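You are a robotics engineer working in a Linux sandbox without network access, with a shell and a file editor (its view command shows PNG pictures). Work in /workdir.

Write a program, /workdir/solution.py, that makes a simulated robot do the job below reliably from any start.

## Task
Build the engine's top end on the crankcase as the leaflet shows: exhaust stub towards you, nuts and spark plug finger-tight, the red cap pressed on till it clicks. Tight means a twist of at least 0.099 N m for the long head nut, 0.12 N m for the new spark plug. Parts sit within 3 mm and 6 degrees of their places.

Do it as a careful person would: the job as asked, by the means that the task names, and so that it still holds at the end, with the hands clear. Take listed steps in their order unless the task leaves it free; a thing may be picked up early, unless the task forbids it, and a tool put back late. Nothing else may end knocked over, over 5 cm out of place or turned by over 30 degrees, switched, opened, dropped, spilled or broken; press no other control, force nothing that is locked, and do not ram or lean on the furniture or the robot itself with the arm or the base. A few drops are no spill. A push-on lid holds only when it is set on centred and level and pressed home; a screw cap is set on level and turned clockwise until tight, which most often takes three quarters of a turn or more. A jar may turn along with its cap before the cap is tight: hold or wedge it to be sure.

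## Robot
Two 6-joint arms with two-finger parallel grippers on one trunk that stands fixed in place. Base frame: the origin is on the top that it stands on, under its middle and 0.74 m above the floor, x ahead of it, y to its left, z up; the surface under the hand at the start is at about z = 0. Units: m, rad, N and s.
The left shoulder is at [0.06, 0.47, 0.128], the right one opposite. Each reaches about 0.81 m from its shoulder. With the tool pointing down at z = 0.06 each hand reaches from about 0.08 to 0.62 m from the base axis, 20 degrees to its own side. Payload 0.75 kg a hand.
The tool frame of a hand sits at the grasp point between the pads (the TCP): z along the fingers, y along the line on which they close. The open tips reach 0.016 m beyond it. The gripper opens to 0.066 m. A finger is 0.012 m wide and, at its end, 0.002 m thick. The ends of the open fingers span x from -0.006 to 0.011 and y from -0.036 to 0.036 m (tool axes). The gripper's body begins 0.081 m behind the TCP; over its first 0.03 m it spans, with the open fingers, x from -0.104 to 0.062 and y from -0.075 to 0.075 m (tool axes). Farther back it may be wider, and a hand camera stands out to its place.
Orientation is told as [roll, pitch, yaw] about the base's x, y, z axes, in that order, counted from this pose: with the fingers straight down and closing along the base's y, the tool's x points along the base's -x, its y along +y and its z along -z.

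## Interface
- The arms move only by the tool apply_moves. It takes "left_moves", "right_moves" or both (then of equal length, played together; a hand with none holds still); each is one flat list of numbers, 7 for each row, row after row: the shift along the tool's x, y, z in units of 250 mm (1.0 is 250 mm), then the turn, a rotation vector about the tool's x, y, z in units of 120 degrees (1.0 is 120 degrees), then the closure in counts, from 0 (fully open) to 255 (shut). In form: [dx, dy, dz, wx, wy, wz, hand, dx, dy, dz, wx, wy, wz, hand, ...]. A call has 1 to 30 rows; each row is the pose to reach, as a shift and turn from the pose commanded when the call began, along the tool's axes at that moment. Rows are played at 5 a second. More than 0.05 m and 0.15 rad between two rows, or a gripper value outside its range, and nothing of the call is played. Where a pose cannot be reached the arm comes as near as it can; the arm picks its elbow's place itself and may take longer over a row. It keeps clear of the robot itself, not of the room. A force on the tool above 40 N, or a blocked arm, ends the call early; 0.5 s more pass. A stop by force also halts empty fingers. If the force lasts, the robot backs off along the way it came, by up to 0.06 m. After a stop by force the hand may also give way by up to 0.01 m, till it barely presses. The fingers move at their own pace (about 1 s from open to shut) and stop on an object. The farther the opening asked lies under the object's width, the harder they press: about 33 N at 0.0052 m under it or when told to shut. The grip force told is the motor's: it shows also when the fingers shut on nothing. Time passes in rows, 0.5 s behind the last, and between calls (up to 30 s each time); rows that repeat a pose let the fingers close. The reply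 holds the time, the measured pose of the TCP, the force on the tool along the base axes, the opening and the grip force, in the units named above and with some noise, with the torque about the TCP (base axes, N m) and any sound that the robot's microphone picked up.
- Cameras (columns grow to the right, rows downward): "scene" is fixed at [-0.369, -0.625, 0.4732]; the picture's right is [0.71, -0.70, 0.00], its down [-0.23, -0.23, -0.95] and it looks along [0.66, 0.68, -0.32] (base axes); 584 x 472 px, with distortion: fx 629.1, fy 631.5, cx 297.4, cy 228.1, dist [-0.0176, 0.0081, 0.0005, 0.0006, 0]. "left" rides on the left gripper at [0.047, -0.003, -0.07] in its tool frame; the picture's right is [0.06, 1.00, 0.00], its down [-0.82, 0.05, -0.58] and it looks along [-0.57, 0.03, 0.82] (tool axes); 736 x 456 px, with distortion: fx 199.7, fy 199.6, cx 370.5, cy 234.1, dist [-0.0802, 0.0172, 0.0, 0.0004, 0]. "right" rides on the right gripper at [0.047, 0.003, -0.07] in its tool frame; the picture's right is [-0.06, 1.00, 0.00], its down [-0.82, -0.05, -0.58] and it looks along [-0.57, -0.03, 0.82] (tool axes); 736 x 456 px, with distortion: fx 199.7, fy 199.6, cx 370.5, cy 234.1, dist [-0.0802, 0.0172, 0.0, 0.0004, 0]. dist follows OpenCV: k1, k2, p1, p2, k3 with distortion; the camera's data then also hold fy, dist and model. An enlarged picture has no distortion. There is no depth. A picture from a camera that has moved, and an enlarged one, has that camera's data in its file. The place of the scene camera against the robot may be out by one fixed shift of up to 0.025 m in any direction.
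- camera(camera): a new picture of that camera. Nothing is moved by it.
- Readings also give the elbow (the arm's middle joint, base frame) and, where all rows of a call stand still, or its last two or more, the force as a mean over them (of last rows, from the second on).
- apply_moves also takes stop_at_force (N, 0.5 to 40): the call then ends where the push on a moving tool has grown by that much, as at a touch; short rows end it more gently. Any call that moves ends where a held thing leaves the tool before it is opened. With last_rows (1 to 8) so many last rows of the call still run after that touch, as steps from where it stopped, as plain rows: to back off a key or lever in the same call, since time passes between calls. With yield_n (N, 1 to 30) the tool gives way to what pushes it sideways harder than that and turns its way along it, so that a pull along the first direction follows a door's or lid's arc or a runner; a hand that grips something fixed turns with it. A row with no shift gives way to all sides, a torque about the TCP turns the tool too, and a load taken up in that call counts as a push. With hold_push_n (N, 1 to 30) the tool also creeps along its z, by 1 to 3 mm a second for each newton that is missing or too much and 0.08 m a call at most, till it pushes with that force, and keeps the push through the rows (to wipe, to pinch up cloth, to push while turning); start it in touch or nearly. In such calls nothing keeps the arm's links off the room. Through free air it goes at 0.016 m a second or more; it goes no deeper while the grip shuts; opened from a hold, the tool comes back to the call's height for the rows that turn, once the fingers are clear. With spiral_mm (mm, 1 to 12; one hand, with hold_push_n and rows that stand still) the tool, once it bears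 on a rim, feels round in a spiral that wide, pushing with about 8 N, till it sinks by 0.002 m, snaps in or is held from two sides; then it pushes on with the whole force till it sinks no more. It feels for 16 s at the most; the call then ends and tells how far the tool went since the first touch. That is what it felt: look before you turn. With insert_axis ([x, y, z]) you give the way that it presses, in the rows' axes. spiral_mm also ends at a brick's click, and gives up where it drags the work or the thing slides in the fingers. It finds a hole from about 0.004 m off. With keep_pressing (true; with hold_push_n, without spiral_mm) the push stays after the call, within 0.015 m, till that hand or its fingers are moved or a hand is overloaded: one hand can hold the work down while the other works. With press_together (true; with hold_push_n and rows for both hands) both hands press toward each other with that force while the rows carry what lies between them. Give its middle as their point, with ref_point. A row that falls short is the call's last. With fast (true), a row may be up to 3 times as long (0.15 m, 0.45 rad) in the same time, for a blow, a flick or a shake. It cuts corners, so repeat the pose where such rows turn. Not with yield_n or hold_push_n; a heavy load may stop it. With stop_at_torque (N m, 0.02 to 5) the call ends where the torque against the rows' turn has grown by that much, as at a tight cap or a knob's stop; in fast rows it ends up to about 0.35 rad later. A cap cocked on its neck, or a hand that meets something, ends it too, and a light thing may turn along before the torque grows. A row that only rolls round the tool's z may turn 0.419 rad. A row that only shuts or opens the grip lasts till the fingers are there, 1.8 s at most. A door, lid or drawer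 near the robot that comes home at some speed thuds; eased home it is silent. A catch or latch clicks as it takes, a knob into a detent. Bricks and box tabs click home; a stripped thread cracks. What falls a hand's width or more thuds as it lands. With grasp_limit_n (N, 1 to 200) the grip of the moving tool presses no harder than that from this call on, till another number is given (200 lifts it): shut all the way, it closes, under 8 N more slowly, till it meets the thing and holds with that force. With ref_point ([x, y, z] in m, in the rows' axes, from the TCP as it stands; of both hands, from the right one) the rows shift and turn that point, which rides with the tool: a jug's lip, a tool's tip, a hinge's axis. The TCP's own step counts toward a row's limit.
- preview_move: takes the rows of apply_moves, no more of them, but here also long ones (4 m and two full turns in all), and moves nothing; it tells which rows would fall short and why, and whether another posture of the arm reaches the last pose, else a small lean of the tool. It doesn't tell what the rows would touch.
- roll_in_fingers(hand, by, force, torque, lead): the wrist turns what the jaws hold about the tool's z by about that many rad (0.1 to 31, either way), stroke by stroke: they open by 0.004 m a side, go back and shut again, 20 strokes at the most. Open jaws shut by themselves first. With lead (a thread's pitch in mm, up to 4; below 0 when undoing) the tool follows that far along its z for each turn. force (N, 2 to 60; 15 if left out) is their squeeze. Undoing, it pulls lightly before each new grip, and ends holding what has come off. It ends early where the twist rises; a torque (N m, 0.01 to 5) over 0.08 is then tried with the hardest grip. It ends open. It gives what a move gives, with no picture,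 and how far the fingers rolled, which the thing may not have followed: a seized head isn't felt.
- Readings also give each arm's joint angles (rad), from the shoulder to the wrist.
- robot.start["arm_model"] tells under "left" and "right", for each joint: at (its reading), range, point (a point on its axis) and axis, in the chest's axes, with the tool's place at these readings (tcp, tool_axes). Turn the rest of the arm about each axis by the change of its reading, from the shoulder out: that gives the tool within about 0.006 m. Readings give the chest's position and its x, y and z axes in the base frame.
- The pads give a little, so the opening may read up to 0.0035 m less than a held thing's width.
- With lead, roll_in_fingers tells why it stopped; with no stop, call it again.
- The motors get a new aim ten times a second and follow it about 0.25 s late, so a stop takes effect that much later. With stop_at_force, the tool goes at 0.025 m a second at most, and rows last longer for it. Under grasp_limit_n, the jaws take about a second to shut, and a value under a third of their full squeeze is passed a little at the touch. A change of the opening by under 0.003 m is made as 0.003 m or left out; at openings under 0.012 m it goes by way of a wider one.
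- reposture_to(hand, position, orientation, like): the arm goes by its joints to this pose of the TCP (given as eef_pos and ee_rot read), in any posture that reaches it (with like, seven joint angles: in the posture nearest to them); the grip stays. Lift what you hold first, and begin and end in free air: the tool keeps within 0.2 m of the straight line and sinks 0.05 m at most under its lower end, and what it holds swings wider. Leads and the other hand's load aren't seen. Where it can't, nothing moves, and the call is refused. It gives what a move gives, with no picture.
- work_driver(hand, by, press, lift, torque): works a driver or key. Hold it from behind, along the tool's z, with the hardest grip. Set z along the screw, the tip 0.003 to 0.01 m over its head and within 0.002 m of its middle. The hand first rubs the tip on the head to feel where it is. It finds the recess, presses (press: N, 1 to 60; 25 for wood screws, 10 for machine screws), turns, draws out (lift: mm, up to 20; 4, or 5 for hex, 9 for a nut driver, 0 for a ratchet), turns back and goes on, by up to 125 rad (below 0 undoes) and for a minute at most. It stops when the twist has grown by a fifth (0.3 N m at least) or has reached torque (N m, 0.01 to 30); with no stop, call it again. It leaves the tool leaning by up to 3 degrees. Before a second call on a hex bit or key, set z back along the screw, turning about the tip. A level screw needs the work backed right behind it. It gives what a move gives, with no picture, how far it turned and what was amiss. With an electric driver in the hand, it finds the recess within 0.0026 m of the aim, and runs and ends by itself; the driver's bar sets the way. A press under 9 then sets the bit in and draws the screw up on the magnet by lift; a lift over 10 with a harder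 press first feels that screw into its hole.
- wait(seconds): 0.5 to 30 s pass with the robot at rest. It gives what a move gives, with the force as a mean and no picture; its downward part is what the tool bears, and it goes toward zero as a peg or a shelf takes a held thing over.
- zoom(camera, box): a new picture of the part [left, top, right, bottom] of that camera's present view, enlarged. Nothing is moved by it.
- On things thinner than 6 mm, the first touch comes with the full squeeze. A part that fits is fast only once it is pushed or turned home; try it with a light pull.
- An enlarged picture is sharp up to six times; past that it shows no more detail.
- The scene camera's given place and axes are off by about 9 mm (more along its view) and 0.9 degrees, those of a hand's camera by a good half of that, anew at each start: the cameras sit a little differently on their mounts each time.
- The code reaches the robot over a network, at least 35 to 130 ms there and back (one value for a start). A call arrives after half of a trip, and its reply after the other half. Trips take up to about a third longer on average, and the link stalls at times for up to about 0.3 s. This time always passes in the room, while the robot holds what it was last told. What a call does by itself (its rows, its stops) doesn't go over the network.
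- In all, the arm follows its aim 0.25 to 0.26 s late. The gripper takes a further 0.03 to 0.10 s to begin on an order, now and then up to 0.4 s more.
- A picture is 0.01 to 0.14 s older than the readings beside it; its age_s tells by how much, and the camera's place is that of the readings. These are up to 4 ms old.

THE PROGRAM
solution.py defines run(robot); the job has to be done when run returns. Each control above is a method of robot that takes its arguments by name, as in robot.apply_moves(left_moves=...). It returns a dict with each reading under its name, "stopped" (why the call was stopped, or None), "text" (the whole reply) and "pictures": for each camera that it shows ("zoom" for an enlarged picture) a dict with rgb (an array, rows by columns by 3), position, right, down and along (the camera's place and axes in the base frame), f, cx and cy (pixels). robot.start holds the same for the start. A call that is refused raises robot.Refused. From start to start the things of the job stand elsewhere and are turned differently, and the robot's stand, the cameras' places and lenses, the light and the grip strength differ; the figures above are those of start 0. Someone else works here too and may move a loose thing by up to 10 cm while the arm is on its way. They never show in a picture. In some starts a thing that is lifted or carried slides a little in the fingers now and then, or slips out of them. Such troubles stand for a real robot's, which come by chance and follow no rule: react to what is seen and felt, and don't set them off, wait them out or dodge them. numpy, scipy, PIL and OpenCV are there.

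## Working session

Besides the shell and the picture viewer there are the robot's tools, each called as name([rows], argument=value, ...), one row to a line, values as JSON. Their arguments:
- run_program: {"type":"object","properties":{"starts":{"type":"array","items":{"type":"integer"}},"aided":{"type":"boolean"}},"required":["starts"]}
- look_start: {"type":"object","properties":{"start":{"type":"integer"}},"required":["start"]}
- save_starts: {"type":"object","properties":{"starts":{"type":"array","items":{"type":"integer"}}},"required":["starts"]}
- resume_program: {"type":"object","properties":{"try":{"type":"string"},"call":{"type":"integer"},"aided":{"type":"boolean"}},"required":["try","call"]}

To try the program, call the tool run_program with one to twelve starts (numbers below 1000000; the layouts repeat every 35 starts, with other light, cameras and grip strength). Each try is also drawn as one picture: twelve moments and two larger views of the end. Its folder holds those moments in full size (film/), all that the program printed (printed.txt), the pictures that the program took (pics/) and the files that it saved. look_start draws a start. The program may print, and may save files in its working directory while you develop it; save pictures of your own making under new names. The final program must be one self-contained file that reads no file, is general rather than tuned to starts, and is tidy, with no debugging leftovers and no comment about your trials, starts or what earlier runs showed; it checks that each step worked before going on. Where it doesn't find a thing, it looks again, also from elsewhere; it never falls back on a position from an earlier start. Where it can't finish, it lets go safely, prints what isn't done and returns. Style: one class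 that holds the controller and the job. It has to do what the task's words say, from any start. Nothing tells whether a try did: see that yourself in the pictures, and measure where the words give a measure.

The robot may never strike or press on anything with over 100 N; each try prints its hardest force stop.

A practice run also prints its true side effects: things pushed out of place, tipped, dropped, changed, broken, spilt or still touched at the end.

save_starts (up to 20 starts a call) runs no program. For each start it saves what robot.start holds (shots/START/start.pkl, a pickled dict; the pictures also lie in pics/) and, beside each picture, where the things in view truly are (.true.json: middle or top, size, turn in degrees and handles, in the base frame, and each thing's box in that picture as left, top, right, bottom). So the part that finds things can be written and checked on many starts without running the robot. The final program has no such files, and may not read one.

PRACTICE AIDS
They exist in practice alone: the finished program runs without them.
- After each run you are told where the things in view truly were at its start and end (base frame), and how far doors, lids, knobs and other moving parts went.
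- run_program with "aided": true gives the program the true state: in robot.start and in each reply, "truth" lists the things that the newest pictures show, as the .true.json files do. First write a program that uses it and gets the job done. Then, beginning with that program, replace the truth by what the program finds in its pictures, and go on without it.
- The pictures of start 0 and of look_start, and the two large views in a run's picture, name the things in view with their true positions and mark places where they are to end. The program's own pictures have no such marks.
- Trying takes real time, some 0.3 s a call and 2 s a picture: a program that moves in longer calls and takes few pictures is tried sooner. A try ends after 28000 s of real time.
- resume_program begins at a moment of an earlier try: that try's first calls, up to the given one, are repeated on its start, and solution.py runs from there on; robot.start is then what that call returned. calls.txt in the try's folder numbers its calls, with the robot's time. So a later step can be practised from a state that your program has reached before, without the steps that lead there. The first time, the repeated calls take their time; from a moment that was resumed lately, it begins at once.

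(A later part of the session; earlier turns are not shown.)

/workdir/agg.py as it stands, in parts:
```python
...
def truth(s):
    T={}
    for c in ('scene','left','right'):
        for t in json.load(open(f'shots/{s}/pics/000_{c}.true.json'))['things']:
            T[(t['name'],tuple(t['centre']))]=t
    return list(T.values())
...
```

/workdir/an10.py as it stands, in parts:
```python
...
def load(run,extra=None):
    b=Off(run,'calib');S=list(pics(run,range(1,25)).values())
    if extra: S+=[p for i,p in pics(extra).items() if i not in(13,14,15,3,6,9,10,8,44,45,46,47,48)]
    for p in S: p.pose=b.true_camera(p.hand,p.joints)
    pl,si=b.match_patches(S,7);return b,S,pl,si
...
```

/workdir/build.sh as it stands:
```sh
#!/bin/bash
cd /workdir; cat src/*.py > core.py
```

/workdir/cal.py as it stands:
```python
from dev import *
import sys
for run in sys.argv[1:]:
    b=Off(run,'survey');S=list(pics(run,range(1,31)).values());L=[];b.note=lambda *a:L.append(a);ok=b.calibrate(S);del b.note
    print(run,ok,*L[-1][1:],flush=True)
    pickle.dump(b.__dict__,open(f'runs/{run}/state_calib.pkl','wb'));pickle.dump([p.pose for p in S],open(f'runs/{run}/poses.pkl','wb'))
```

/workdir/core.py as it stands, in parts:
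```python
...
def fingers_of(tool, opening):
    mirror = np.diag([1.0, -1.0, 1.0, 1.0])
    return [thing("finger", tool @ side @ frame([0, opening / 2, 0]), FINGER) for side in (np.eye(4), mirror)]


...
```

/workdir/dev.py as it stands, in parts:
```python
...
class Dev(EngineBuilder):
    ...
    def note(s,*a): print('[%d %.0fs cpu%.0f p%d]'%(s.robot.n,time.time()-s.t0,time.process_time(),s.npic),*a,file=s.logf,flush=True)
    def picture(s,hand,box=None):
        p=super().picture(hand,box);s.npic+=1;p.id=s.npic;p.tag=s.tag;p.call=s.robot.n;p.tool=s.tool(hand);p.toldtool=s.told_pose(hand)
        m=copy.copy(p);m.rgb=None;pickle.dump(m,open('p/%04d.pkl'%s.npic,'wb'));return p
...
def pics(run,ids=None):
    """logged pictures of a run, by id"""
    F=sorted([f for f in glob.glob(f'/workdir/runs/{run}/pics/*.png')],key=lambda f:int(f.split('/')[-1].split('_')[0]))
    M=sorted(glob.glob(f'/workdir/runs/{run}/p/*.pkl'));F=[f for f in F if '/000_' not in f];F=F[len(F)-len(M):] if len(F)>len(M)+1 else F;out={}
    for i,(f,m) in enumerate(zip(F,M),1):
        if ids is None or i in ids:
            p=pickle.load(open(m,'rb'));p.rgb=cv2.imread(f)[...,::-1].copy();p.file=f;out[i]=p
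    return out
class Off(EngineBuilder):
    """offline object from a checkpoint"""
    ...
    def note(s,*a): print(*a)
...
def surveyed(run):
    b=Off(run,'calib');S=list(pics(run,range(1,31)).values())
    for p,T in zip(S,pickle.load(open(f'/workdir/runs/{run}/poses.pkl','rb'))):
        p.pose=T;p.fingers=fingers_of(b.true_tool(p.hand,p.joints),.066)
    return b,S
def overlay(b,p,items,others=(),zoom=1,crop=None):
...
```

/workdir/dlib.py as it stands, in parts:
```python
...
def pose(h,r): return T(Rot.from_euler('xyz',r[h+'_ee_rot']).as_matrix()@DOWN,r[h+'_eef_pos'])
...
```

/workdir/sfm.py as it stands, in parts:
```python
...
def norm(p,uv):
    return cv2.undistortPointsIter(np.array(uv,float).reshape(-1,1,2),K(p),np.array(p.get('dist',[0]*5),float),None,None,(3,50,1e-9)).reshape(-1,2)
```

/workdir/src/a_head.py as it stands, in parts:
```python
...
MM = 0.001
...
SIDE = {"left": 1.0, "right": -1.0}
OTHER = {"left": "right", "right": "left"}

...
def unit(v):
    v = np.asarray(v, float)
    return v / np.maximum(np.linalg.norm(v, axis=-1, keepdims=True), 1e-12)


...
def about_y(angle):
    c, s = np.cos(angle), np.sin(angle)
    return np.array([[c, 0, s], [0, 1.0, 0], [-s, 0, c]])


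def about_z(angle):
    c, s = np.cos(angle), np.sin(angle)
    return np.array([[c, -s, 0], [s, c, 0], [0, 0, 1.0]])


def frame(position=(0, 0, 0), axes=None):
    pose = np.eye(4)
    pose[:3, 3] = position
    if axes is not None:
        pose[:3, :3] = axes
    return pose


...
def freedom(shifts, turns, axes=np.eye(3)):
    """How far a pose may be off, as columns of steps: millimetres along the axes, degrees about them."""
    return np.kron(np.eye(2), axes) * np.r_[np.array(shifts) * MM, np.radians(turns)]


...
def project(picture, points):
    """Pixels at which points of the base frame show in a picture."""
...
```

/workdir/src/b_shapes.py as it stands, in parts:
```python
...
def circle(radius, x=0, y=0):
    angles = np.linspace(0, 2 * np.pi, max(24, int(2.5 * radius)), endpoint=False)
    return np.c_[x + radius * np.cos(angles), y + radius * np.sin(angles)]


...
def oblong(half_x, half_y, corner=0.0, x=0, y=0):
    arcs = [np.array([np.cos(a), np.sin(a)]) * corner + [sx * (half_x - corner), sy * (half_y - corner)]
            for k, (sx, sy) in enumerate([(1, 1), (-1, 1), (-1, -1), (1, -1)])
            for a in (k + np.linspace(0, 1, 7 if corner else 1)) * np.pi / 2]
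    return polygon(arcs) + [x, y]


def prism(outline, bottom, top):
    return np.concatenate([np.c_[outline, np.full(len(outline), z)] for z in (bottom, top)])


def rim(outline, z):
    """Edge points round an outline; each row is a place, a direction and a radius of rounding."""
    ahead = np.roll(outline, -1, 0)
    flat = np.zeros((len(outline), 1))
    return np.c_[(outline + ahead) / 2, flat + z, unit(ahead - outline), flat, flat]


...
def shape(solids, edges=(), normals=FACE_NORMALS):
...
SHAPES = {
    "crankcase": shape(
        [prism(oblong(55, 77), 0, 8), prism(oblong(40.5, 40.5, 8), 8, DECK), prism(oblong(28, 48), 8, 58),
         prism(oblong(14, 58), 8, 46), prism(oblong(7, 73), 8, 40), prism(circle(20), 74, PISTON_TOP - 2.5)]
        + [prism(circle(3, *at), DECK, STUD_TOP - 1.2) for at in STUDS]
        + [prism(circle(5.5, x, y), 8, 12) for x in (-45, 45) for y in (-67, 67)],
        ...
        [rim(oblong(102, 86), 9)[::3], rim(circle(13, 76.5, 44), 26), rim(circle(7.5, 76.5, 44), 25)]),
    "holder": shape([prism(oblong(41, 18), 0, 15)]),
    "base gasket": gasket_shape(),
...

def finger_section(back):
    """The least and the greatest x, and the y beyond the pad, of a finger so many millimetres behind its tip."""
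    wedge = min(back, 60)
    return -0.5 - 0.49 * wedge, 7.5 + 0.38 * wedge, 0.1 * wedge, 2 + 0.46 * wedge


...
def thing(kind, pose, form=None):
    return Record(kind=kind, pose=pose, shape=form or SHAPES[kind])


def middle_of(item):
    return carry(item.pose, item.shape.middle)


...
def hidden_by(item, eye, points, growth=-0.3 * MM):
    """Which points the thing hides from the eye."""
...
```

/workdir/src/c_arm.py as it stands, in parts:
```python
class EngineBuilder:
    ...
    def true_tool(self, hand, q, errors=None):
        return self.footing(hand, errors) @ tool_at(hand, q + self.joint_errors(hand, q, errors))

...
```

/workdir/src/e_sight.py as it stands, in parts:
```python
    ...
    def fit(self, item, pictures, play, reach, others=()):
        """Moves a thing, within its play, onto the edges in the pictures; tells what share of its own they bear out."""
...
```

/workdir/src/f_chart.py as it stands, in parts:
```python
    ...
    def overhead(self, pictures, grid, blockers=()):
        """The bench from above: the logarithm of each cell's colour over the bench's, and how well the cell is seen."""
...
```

View /workdir/v/a.png

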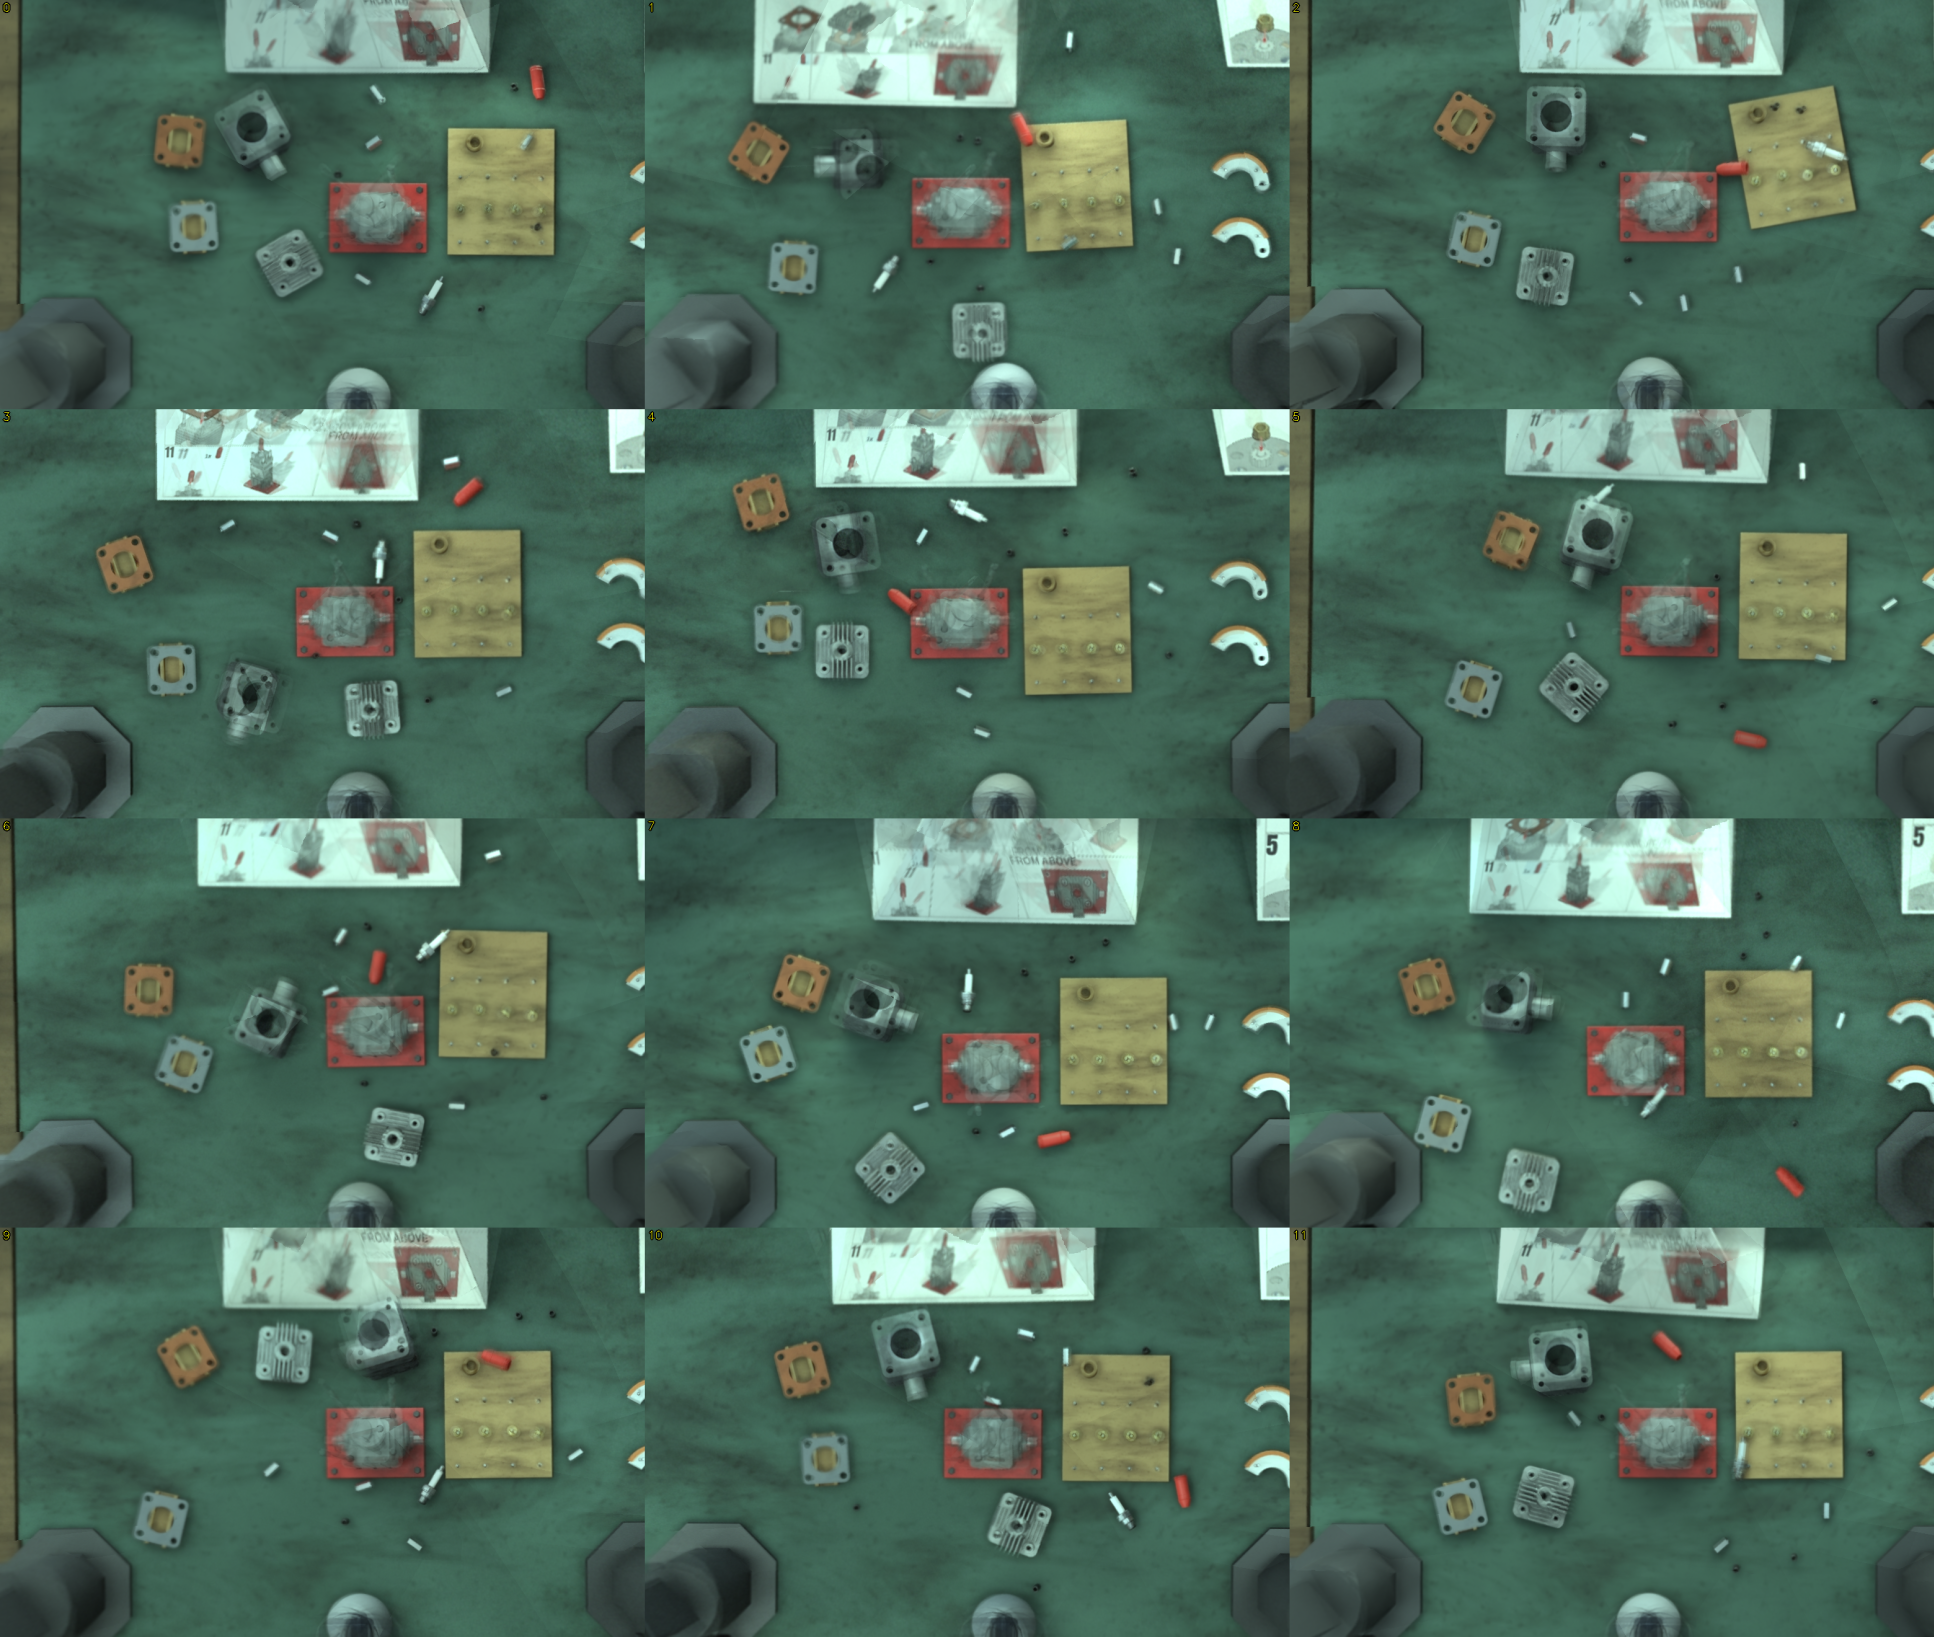

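```bash
cd /workdir
python3 - <<'E'
s=open('/workdir/src/b_shapes.py').read()
s=s.replace('''    "holder": shape([prism(oblong(41, 18), 0, 15)]),''','''    "holder": shape([prism(oblong(41, 18), 0, 6)] + [prism(oblong(41, 3, 0, 0, y), 6, 15) for y in (-15, 15)],
                    [rim(oblong(41, 3, 0, 0, y), 15) for y in (-15, 15)]),''')
s=s.replace('''def finger_section''','''# The large things: the height and the heights' range of the edges to seek from above, and the turns that look alike there.
LARGE = {"crankcase": (8, 0, 2), "board": (9, 0, 2), "barrel": (70, 3, 4), "head": (21, 10, 2),
         "head gasket": (2, 0, 4), "base gasket": (2, 0, 4)}


def finger_section''')
open('/workdir/src/b_shapes.py','w').write(s)
E
cat >> src/f_chart.py <<'E'
    @staticmethod
    def bench_grid(cell, height, area=BENCH_AREA):
        x, y = np.meshgrid(np.arange(area[0], area[1], cell), np.arange(area[2], area[3], cell), indexing="ij")
        return np.stack([x, y, np.full(x.shape, height)], -1).astype(np.float32)

    @staticmethod
    def best_views(pictures, point, count):
        """The pictures that show a point most nearly from above."""
        def merit(picture):
            eye, pixel = picture.pose[:3, 3], project(picture, point)
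            if (pixel < 25).any() or (pixel > picture.size - 25).any() or unit(point - eye) @ picture.pose[:3, 2] < 0.4:
                return 0.0
            covered = any(hidden_by(finger, eye, point[None], 5 * MM)[0] for finger in picture.fingers)
            return 0.0 if covered else unit(eye - point)[2] ** 3 * picture.fx / np.linalg.norm(eye - point)
        return [picture for picture in sorted(pictures, key=merit, reverse=True)[:count] if merit(picture) > 0]

    def outline_matches(self, kind, pictures, foot, count):
        """The poses at which a large thing's edges best match those of the bench seen from above."""
        height, depth, alike = LARGE[kind]
        cell = 2 * MM
        grid = self.bench_grid(cell, foot + height * MM)
        colours = cv2.GaussianBlur(self.overhead(pictures, grid)[0], (0, 0), 0.7)
        doubled = ((np.gradient(colours, axis=0) + 1j * np.gradient(colours, axis=1)) ** 2).sum(-1)
        doubled /= np.abs(doubled) + 0.02
        field = cv2.GaussianBlur(np.float32(np.stack([doubled.real, doubled.imag], -1)), (0, 0), 0.7)
        edges = SHAPES[kind].edges
        edges = edges[(np.abs(edges[:, 2] / MM - height) < depth + 0.1) & (edges[:, 6] == 0)]
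        half = int(np.linalg.norm(edges[:, :2], axis=1).max() / cell) + 2
        best, best_yaw = np.full(grid.shape[:2], -1.0, np.float32), np.zeros(grid.shape[:2])
        for yaw in np.arange(0, 2 * np.pi / alike, min(0.07, 2.0 / half)):
            rows, columns = np.rint(edges[:, :3] @ about_z(yaw).T / cell).astype(int).T[:2] + half
            across = 2 * (np.arctan2(edges[:, 4], edges[:, 3]) + yaw) + np.pi
            template = np.zeros((2 * half + 1, 2 * half + 1, 2), np.float32)
            np.add.at(template, (rows, columns), np.c_[np.cos(across), np.sin(across)] / len(edges))
            match = cv2.matchTemplate(np.pad(field, ((half, half), (half, half), (0, 0))), template, cv2.TM_CCORR)
            best_yaw[match > best] = yaw
            best = np.maximum(best, match)
        poses = []
        for _ in range(count):
            i, j = np.unravel_index(best.argmax(), best.shape)
            poses.append(frame([*grid[i, j, :2], foot], about_z(best_yaw[i, j])))
            self.note(kind, 'match', best[i, j].round(2), grid[i, j, :2])
            cv2.circle(best, (int(j), int(i)), 20, -1.0, -1)
        return poses

E
python3 - <<'E'
s=open('/workdir/src/a_head.py').read()
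s=s.replace('''OTHER = {''','''BENCH_AREA = (-0.01, 0.65, -0.46, 0.60)
OTHER = {''')
open('/workdir/src/a_head.py','w').write(s)
E
./build.sh; cat > an14.py <<'E'
from dev import *
import sys,agg
N={'barrel':'black cylinder barrel','head':'finned cylinder head','head gasket':'copper head gasket','base gasket':'grey base gasket'}
for s in sys.argv[1:]:
    b,S=surveyed('008_start'+s);t=time.process_time();T={t['name']:t for t in agg.truth(int(s))};o=s+' '
    for k in ('crankcase','board','barrel','head','base gasket'):
        L=[];b.note=lambda *a:L.append(a[2]);C=b.outline_matches(k,S,.015*('gasket' in k),3);o+=' | '+k[:4]
        for T0,m in zip(C,L):
            it=thing(k,T0);V=b.best_views(S,middle_of(it),4);sup=b.fit(it,V,freedom([3,3,.5],[0,0,3]),.006);o+=' %.2f/%.2f'%(m,sup)
    print(o,round(time.process_time()-t))
E
(python3 an14.py 0 1 2 3 4 5 > v/c1.txt 2>&1 & python3 an14.py 6 7 8 9 10 11 > v/c2.txt 2>&1; wait); cat v/c1.txt v/c2.txt
```

```text
0  | cran 0.62/0.47 0.47/0.24 0.44/0.15 | boar 0.84/0.76 0.40/0.32 0.40/0.33 | barr 0.69/0.31 0.30/0.29 0.26/0.34 | head 0.50/0.41 0.25/0.31 0.23/0.31 | base 0.67/0.56 0.55/0.51 0.25/0.24 12
1  | cran 0.59/0.48 0.54/0.17 0.48/0.20 | boar 0.77/0.71 0.44/0.24 0.43/0.24 | barr 0.64/0.44 0.28/0.27 0.26/0.31 | head 0.34/0.46 0.25/0.35 0.22/0.26 | base 0.64/0.55 0.53/0.48 0.26/0.16 12
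2  | cran 0.61/0.48 0.44/0.21 0.42/0.24 | boar 0.76/0.72 0.40/0.33 0.39/0.27 | barr 0.71/0.59 0.34/0.28 0.28/0.32 | head 0.46/0.61 0.24/0.27 0.22/0.28 | base 0.69/0.80 0.59/0.74 0.29/0.25 12
3  | cran 0.63/0.51 0.50/0.27 0.47/0.19 | boar 0.83/0.75 0.43/0.34 0.42/0.28 | barr 0.70/0.51 0.36/0.28 0.20/0.35 | head 0.48/0.53 0.27/0.27 0.23/0.27 | base 0.65/0.72 0.64/0.82 0.26/0.43 12
4  | cran 0.60/0.53 0.47/0.25 0.44/0.18 | boar 0.80/0.79 0.40/0.32 0.38/0.29 | barr 0.73/0.56 0.29/0.28 0.24/0.21 | head 0.51/0.57 0.23/0.33 0.22/0.29 | base 0.63/0.73 0.58/0.70 0.27/0.39 13
5  | cran 0.62/0.49 0.45/0.24 0.42/0.14 | boar 0.79/0.70 0.42/0.38 0.39/0.33 | barr 0.67/0.43 0.37/0.31 0.25/0.33 | head 0.49/0.52 0.26/0.34 0.23/0.26 | base 0.68/0.72 0.60/0.63 0.28/0.27 13
6  | cran 0.60/0.47 0.48/0.25 0.48/0.17 | boar 0.76/0.71 0.41/0.34 0.40/0.33 | barr 0.68/0.49 0.35/0.29 0.26/0.33 | head 0.49/0.52 0.26/0.31 0.24/0.31 | base 0.66/0.58 0.57/0.46 0.33/0.24 12
7  | cran 0.65/0.47 0.49/0.23 0.42/0.22 | boar 0.83/0.75 0.43/0.31 0.42/0.32 | barr 0.68/0.51 0.36/0.25 0.27/0.31 | head 0.46/0.54 0.27/0.26 0.24/0.24 | base 0.68/0.71 0.60/0.62 0.26/0.25 12
8  | cran 0.61/0.50 0.48/0.15 0.44/0.24 | boar 0.80/0.71 0.44/0.31 0.43/0.32 | barr 0.70/0.47 0.33/0.25 0.25/0.27 | head 0.40/0.49 0.25/0.28 0.23/0.29 | base 0.64/0.62 0.55/0.54 0.25/0.24 13
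9  | cran 0.62/0.49 0.42/0.23 0.41/0.22 | boar 0.79/0.79 0.41/0.36 0.39/0.45 | barr 0.65/0.46 0.39/0.31 0.30/0.34 | head 0.38/0.45 0.26/0.33 0.22/0.33 | base 0.67/0.56 0.54/0.50 0.26/0.33 12
10  | cran 0.65/0.51 0.48/0.23 0.44/0.13 | boar 0.78/0.78 0.51/0.33 0.40/0.28 | barr 0.68/0.54 0.36/0.26 0.26/0.35 | head 0.48/0.57 0.25/0.30 0.23/0.32 | base 0.66/0.67 0.56/0.55 0.26/0.30 13
11  | cran 0.61/0.49 0.49/0.25 0.45/0.17 | boar 0.81/0.70 0.41/0.33 0.41/0.35 | barr 0.68/0.51 0.34/0.31 0.28/0.31 | head 0.51/0.54 0.24/0.29 0.22/0.27 | base 0.64/0.74 0.54/0.62 0.29/0.26 13
```

```bash
cd /workdir; cat > an15.py <<'E'
from dev import *
b=Off('006_start0','calib2');P=pics('007_start0');PO=pickle.load(open('v/poses7.pkl','rb'));r=np.radians
for i,p in P.items(): p.pose=PO[i];p.fingers=fingers_of(b.true_tool(p.hand,p.joints),.066)
LIE=about_y(np.pi/2);out=[]
def lying(c,yaw,L): R=about_z(r(yaw))@LIE;return frame(np.array(c)-R[:,2]*L/2,R)
for k,T,ids in(('crankcase',frame([.29,-.03,0]),(4,6)),('barrel',frame([.411,.169,0],about_z(r(30))),(36,37)),('head',frame([.216,.113,0],about_z(r(120))),(38,39)),
  ('plug',lying([.165,-.117,.0105],-30,.069),(17,18)),('nut',lying([.412,-.271,.0155],-144,.024),(26,25)),('cap',lying([.511,-.286,.01],187,.05),(27,28))):
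    it=thing(k,T)
    if k in('plug','nut'): it.pose=it.pose@frame(axes=about_z(r(30)))
    if k=='nut': it.pose=lying([.412,-.271,.0155],-25,.024)@frame(axes=about_z(r(30)))
    s=b.fit(it,[P[i] for i in ids],freedom([3,3,1],[.3,.3,5]),.006);print(k,s,middle_of(it),it.pose[:3,3],it.pose[:3,2])
    out+=[overlay(b,P[i],[it],zoom=1.5,crop=480) for i in ids]
grid(out,4,'v/a.png')
E
python3 an15.py
```

```text
crankcase 0.47790238227461335 [ 0.2898 -0.0296  0.0864] [ 0.2895 -0.0295  0.0003] [ 0.0038 -0.0005  1.    ]
barrel 0.5747986415953507 [0.4024 0.1605 0.0356] [0.4156 0.1678 0.0007] [-0.0027  0.0003  1.    ]
head 0.4657964018227949 [0.2165 0.1135 0.0149] [ 0.2165  0.1135 -0.0001] [0.0041 0.0028 1.    ]
plug 0.44023971712876236 [ 0.164  -0.1151  0.0091] [ 0.134  -0.098   0.0091] [ 0.8652 -0.5015 -0.    ]
nut 0.5234401950238984 [ 0.4116 -0.2709  0.0135] [ 0.4014 -0.2646  0.0135] [ 0.8521 -0.5235  0.0007]
cap 0.5701518476141945 [ 0.5102 -0.2866  0.0092] [ 0.5349 -0.2832  0.0093] [-0.9904 -0.1383 -0.0001]
```

View /workdir/v/a.png

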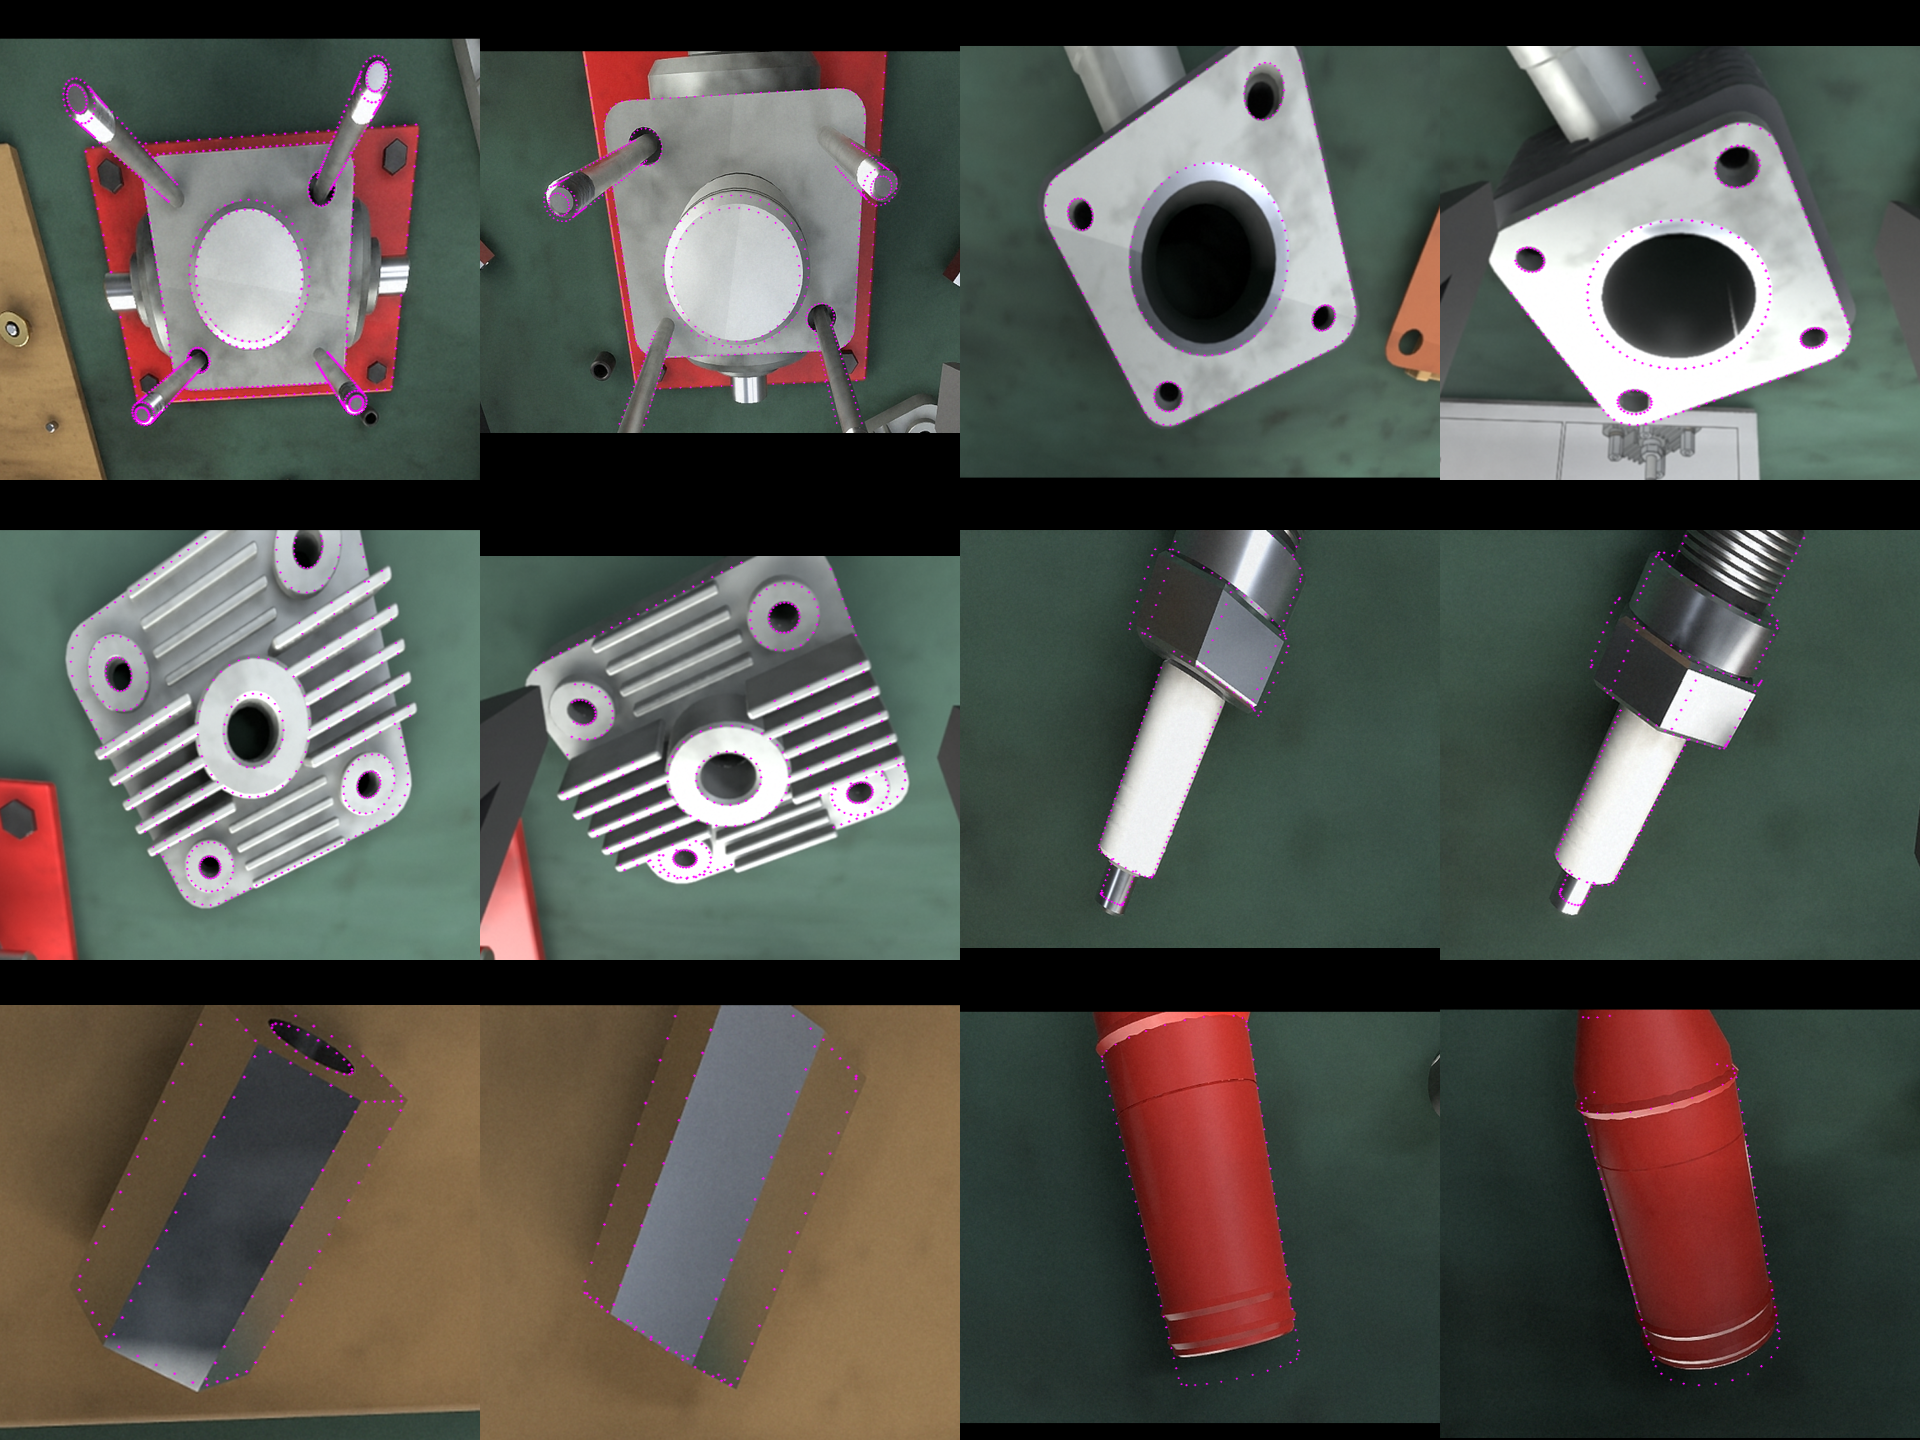

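```bash
cd /workdir; ls; wc -l src/* dev.py cal.py; cat build.sh
```

```text
__pycache__
agg.py
an1.py
an10.py
an11.py
an12.py
an13.py
an14.py
an15.py
an2.py
an3.py
an4.py
an5.py
an6.py
an7.py
an8.py
an9.py
ba.py
build.sh
cal.py
core.py
dev.py
dlib.py
lay.py
mont.py
pics
runs
sfm.py
shots
solution.py
src
start0
v
  145 src/a_head.py
  189 src/b_shapes.py
  131 src/c_arm.py
  150 src/d_calib.py
   81 src/e_sight.py
   76 src/f_chart.py
   96 dev.py
    6 cal.py
  874 total
#!/bin/bash
cd /workdir; cat src/*.py > core.py
```

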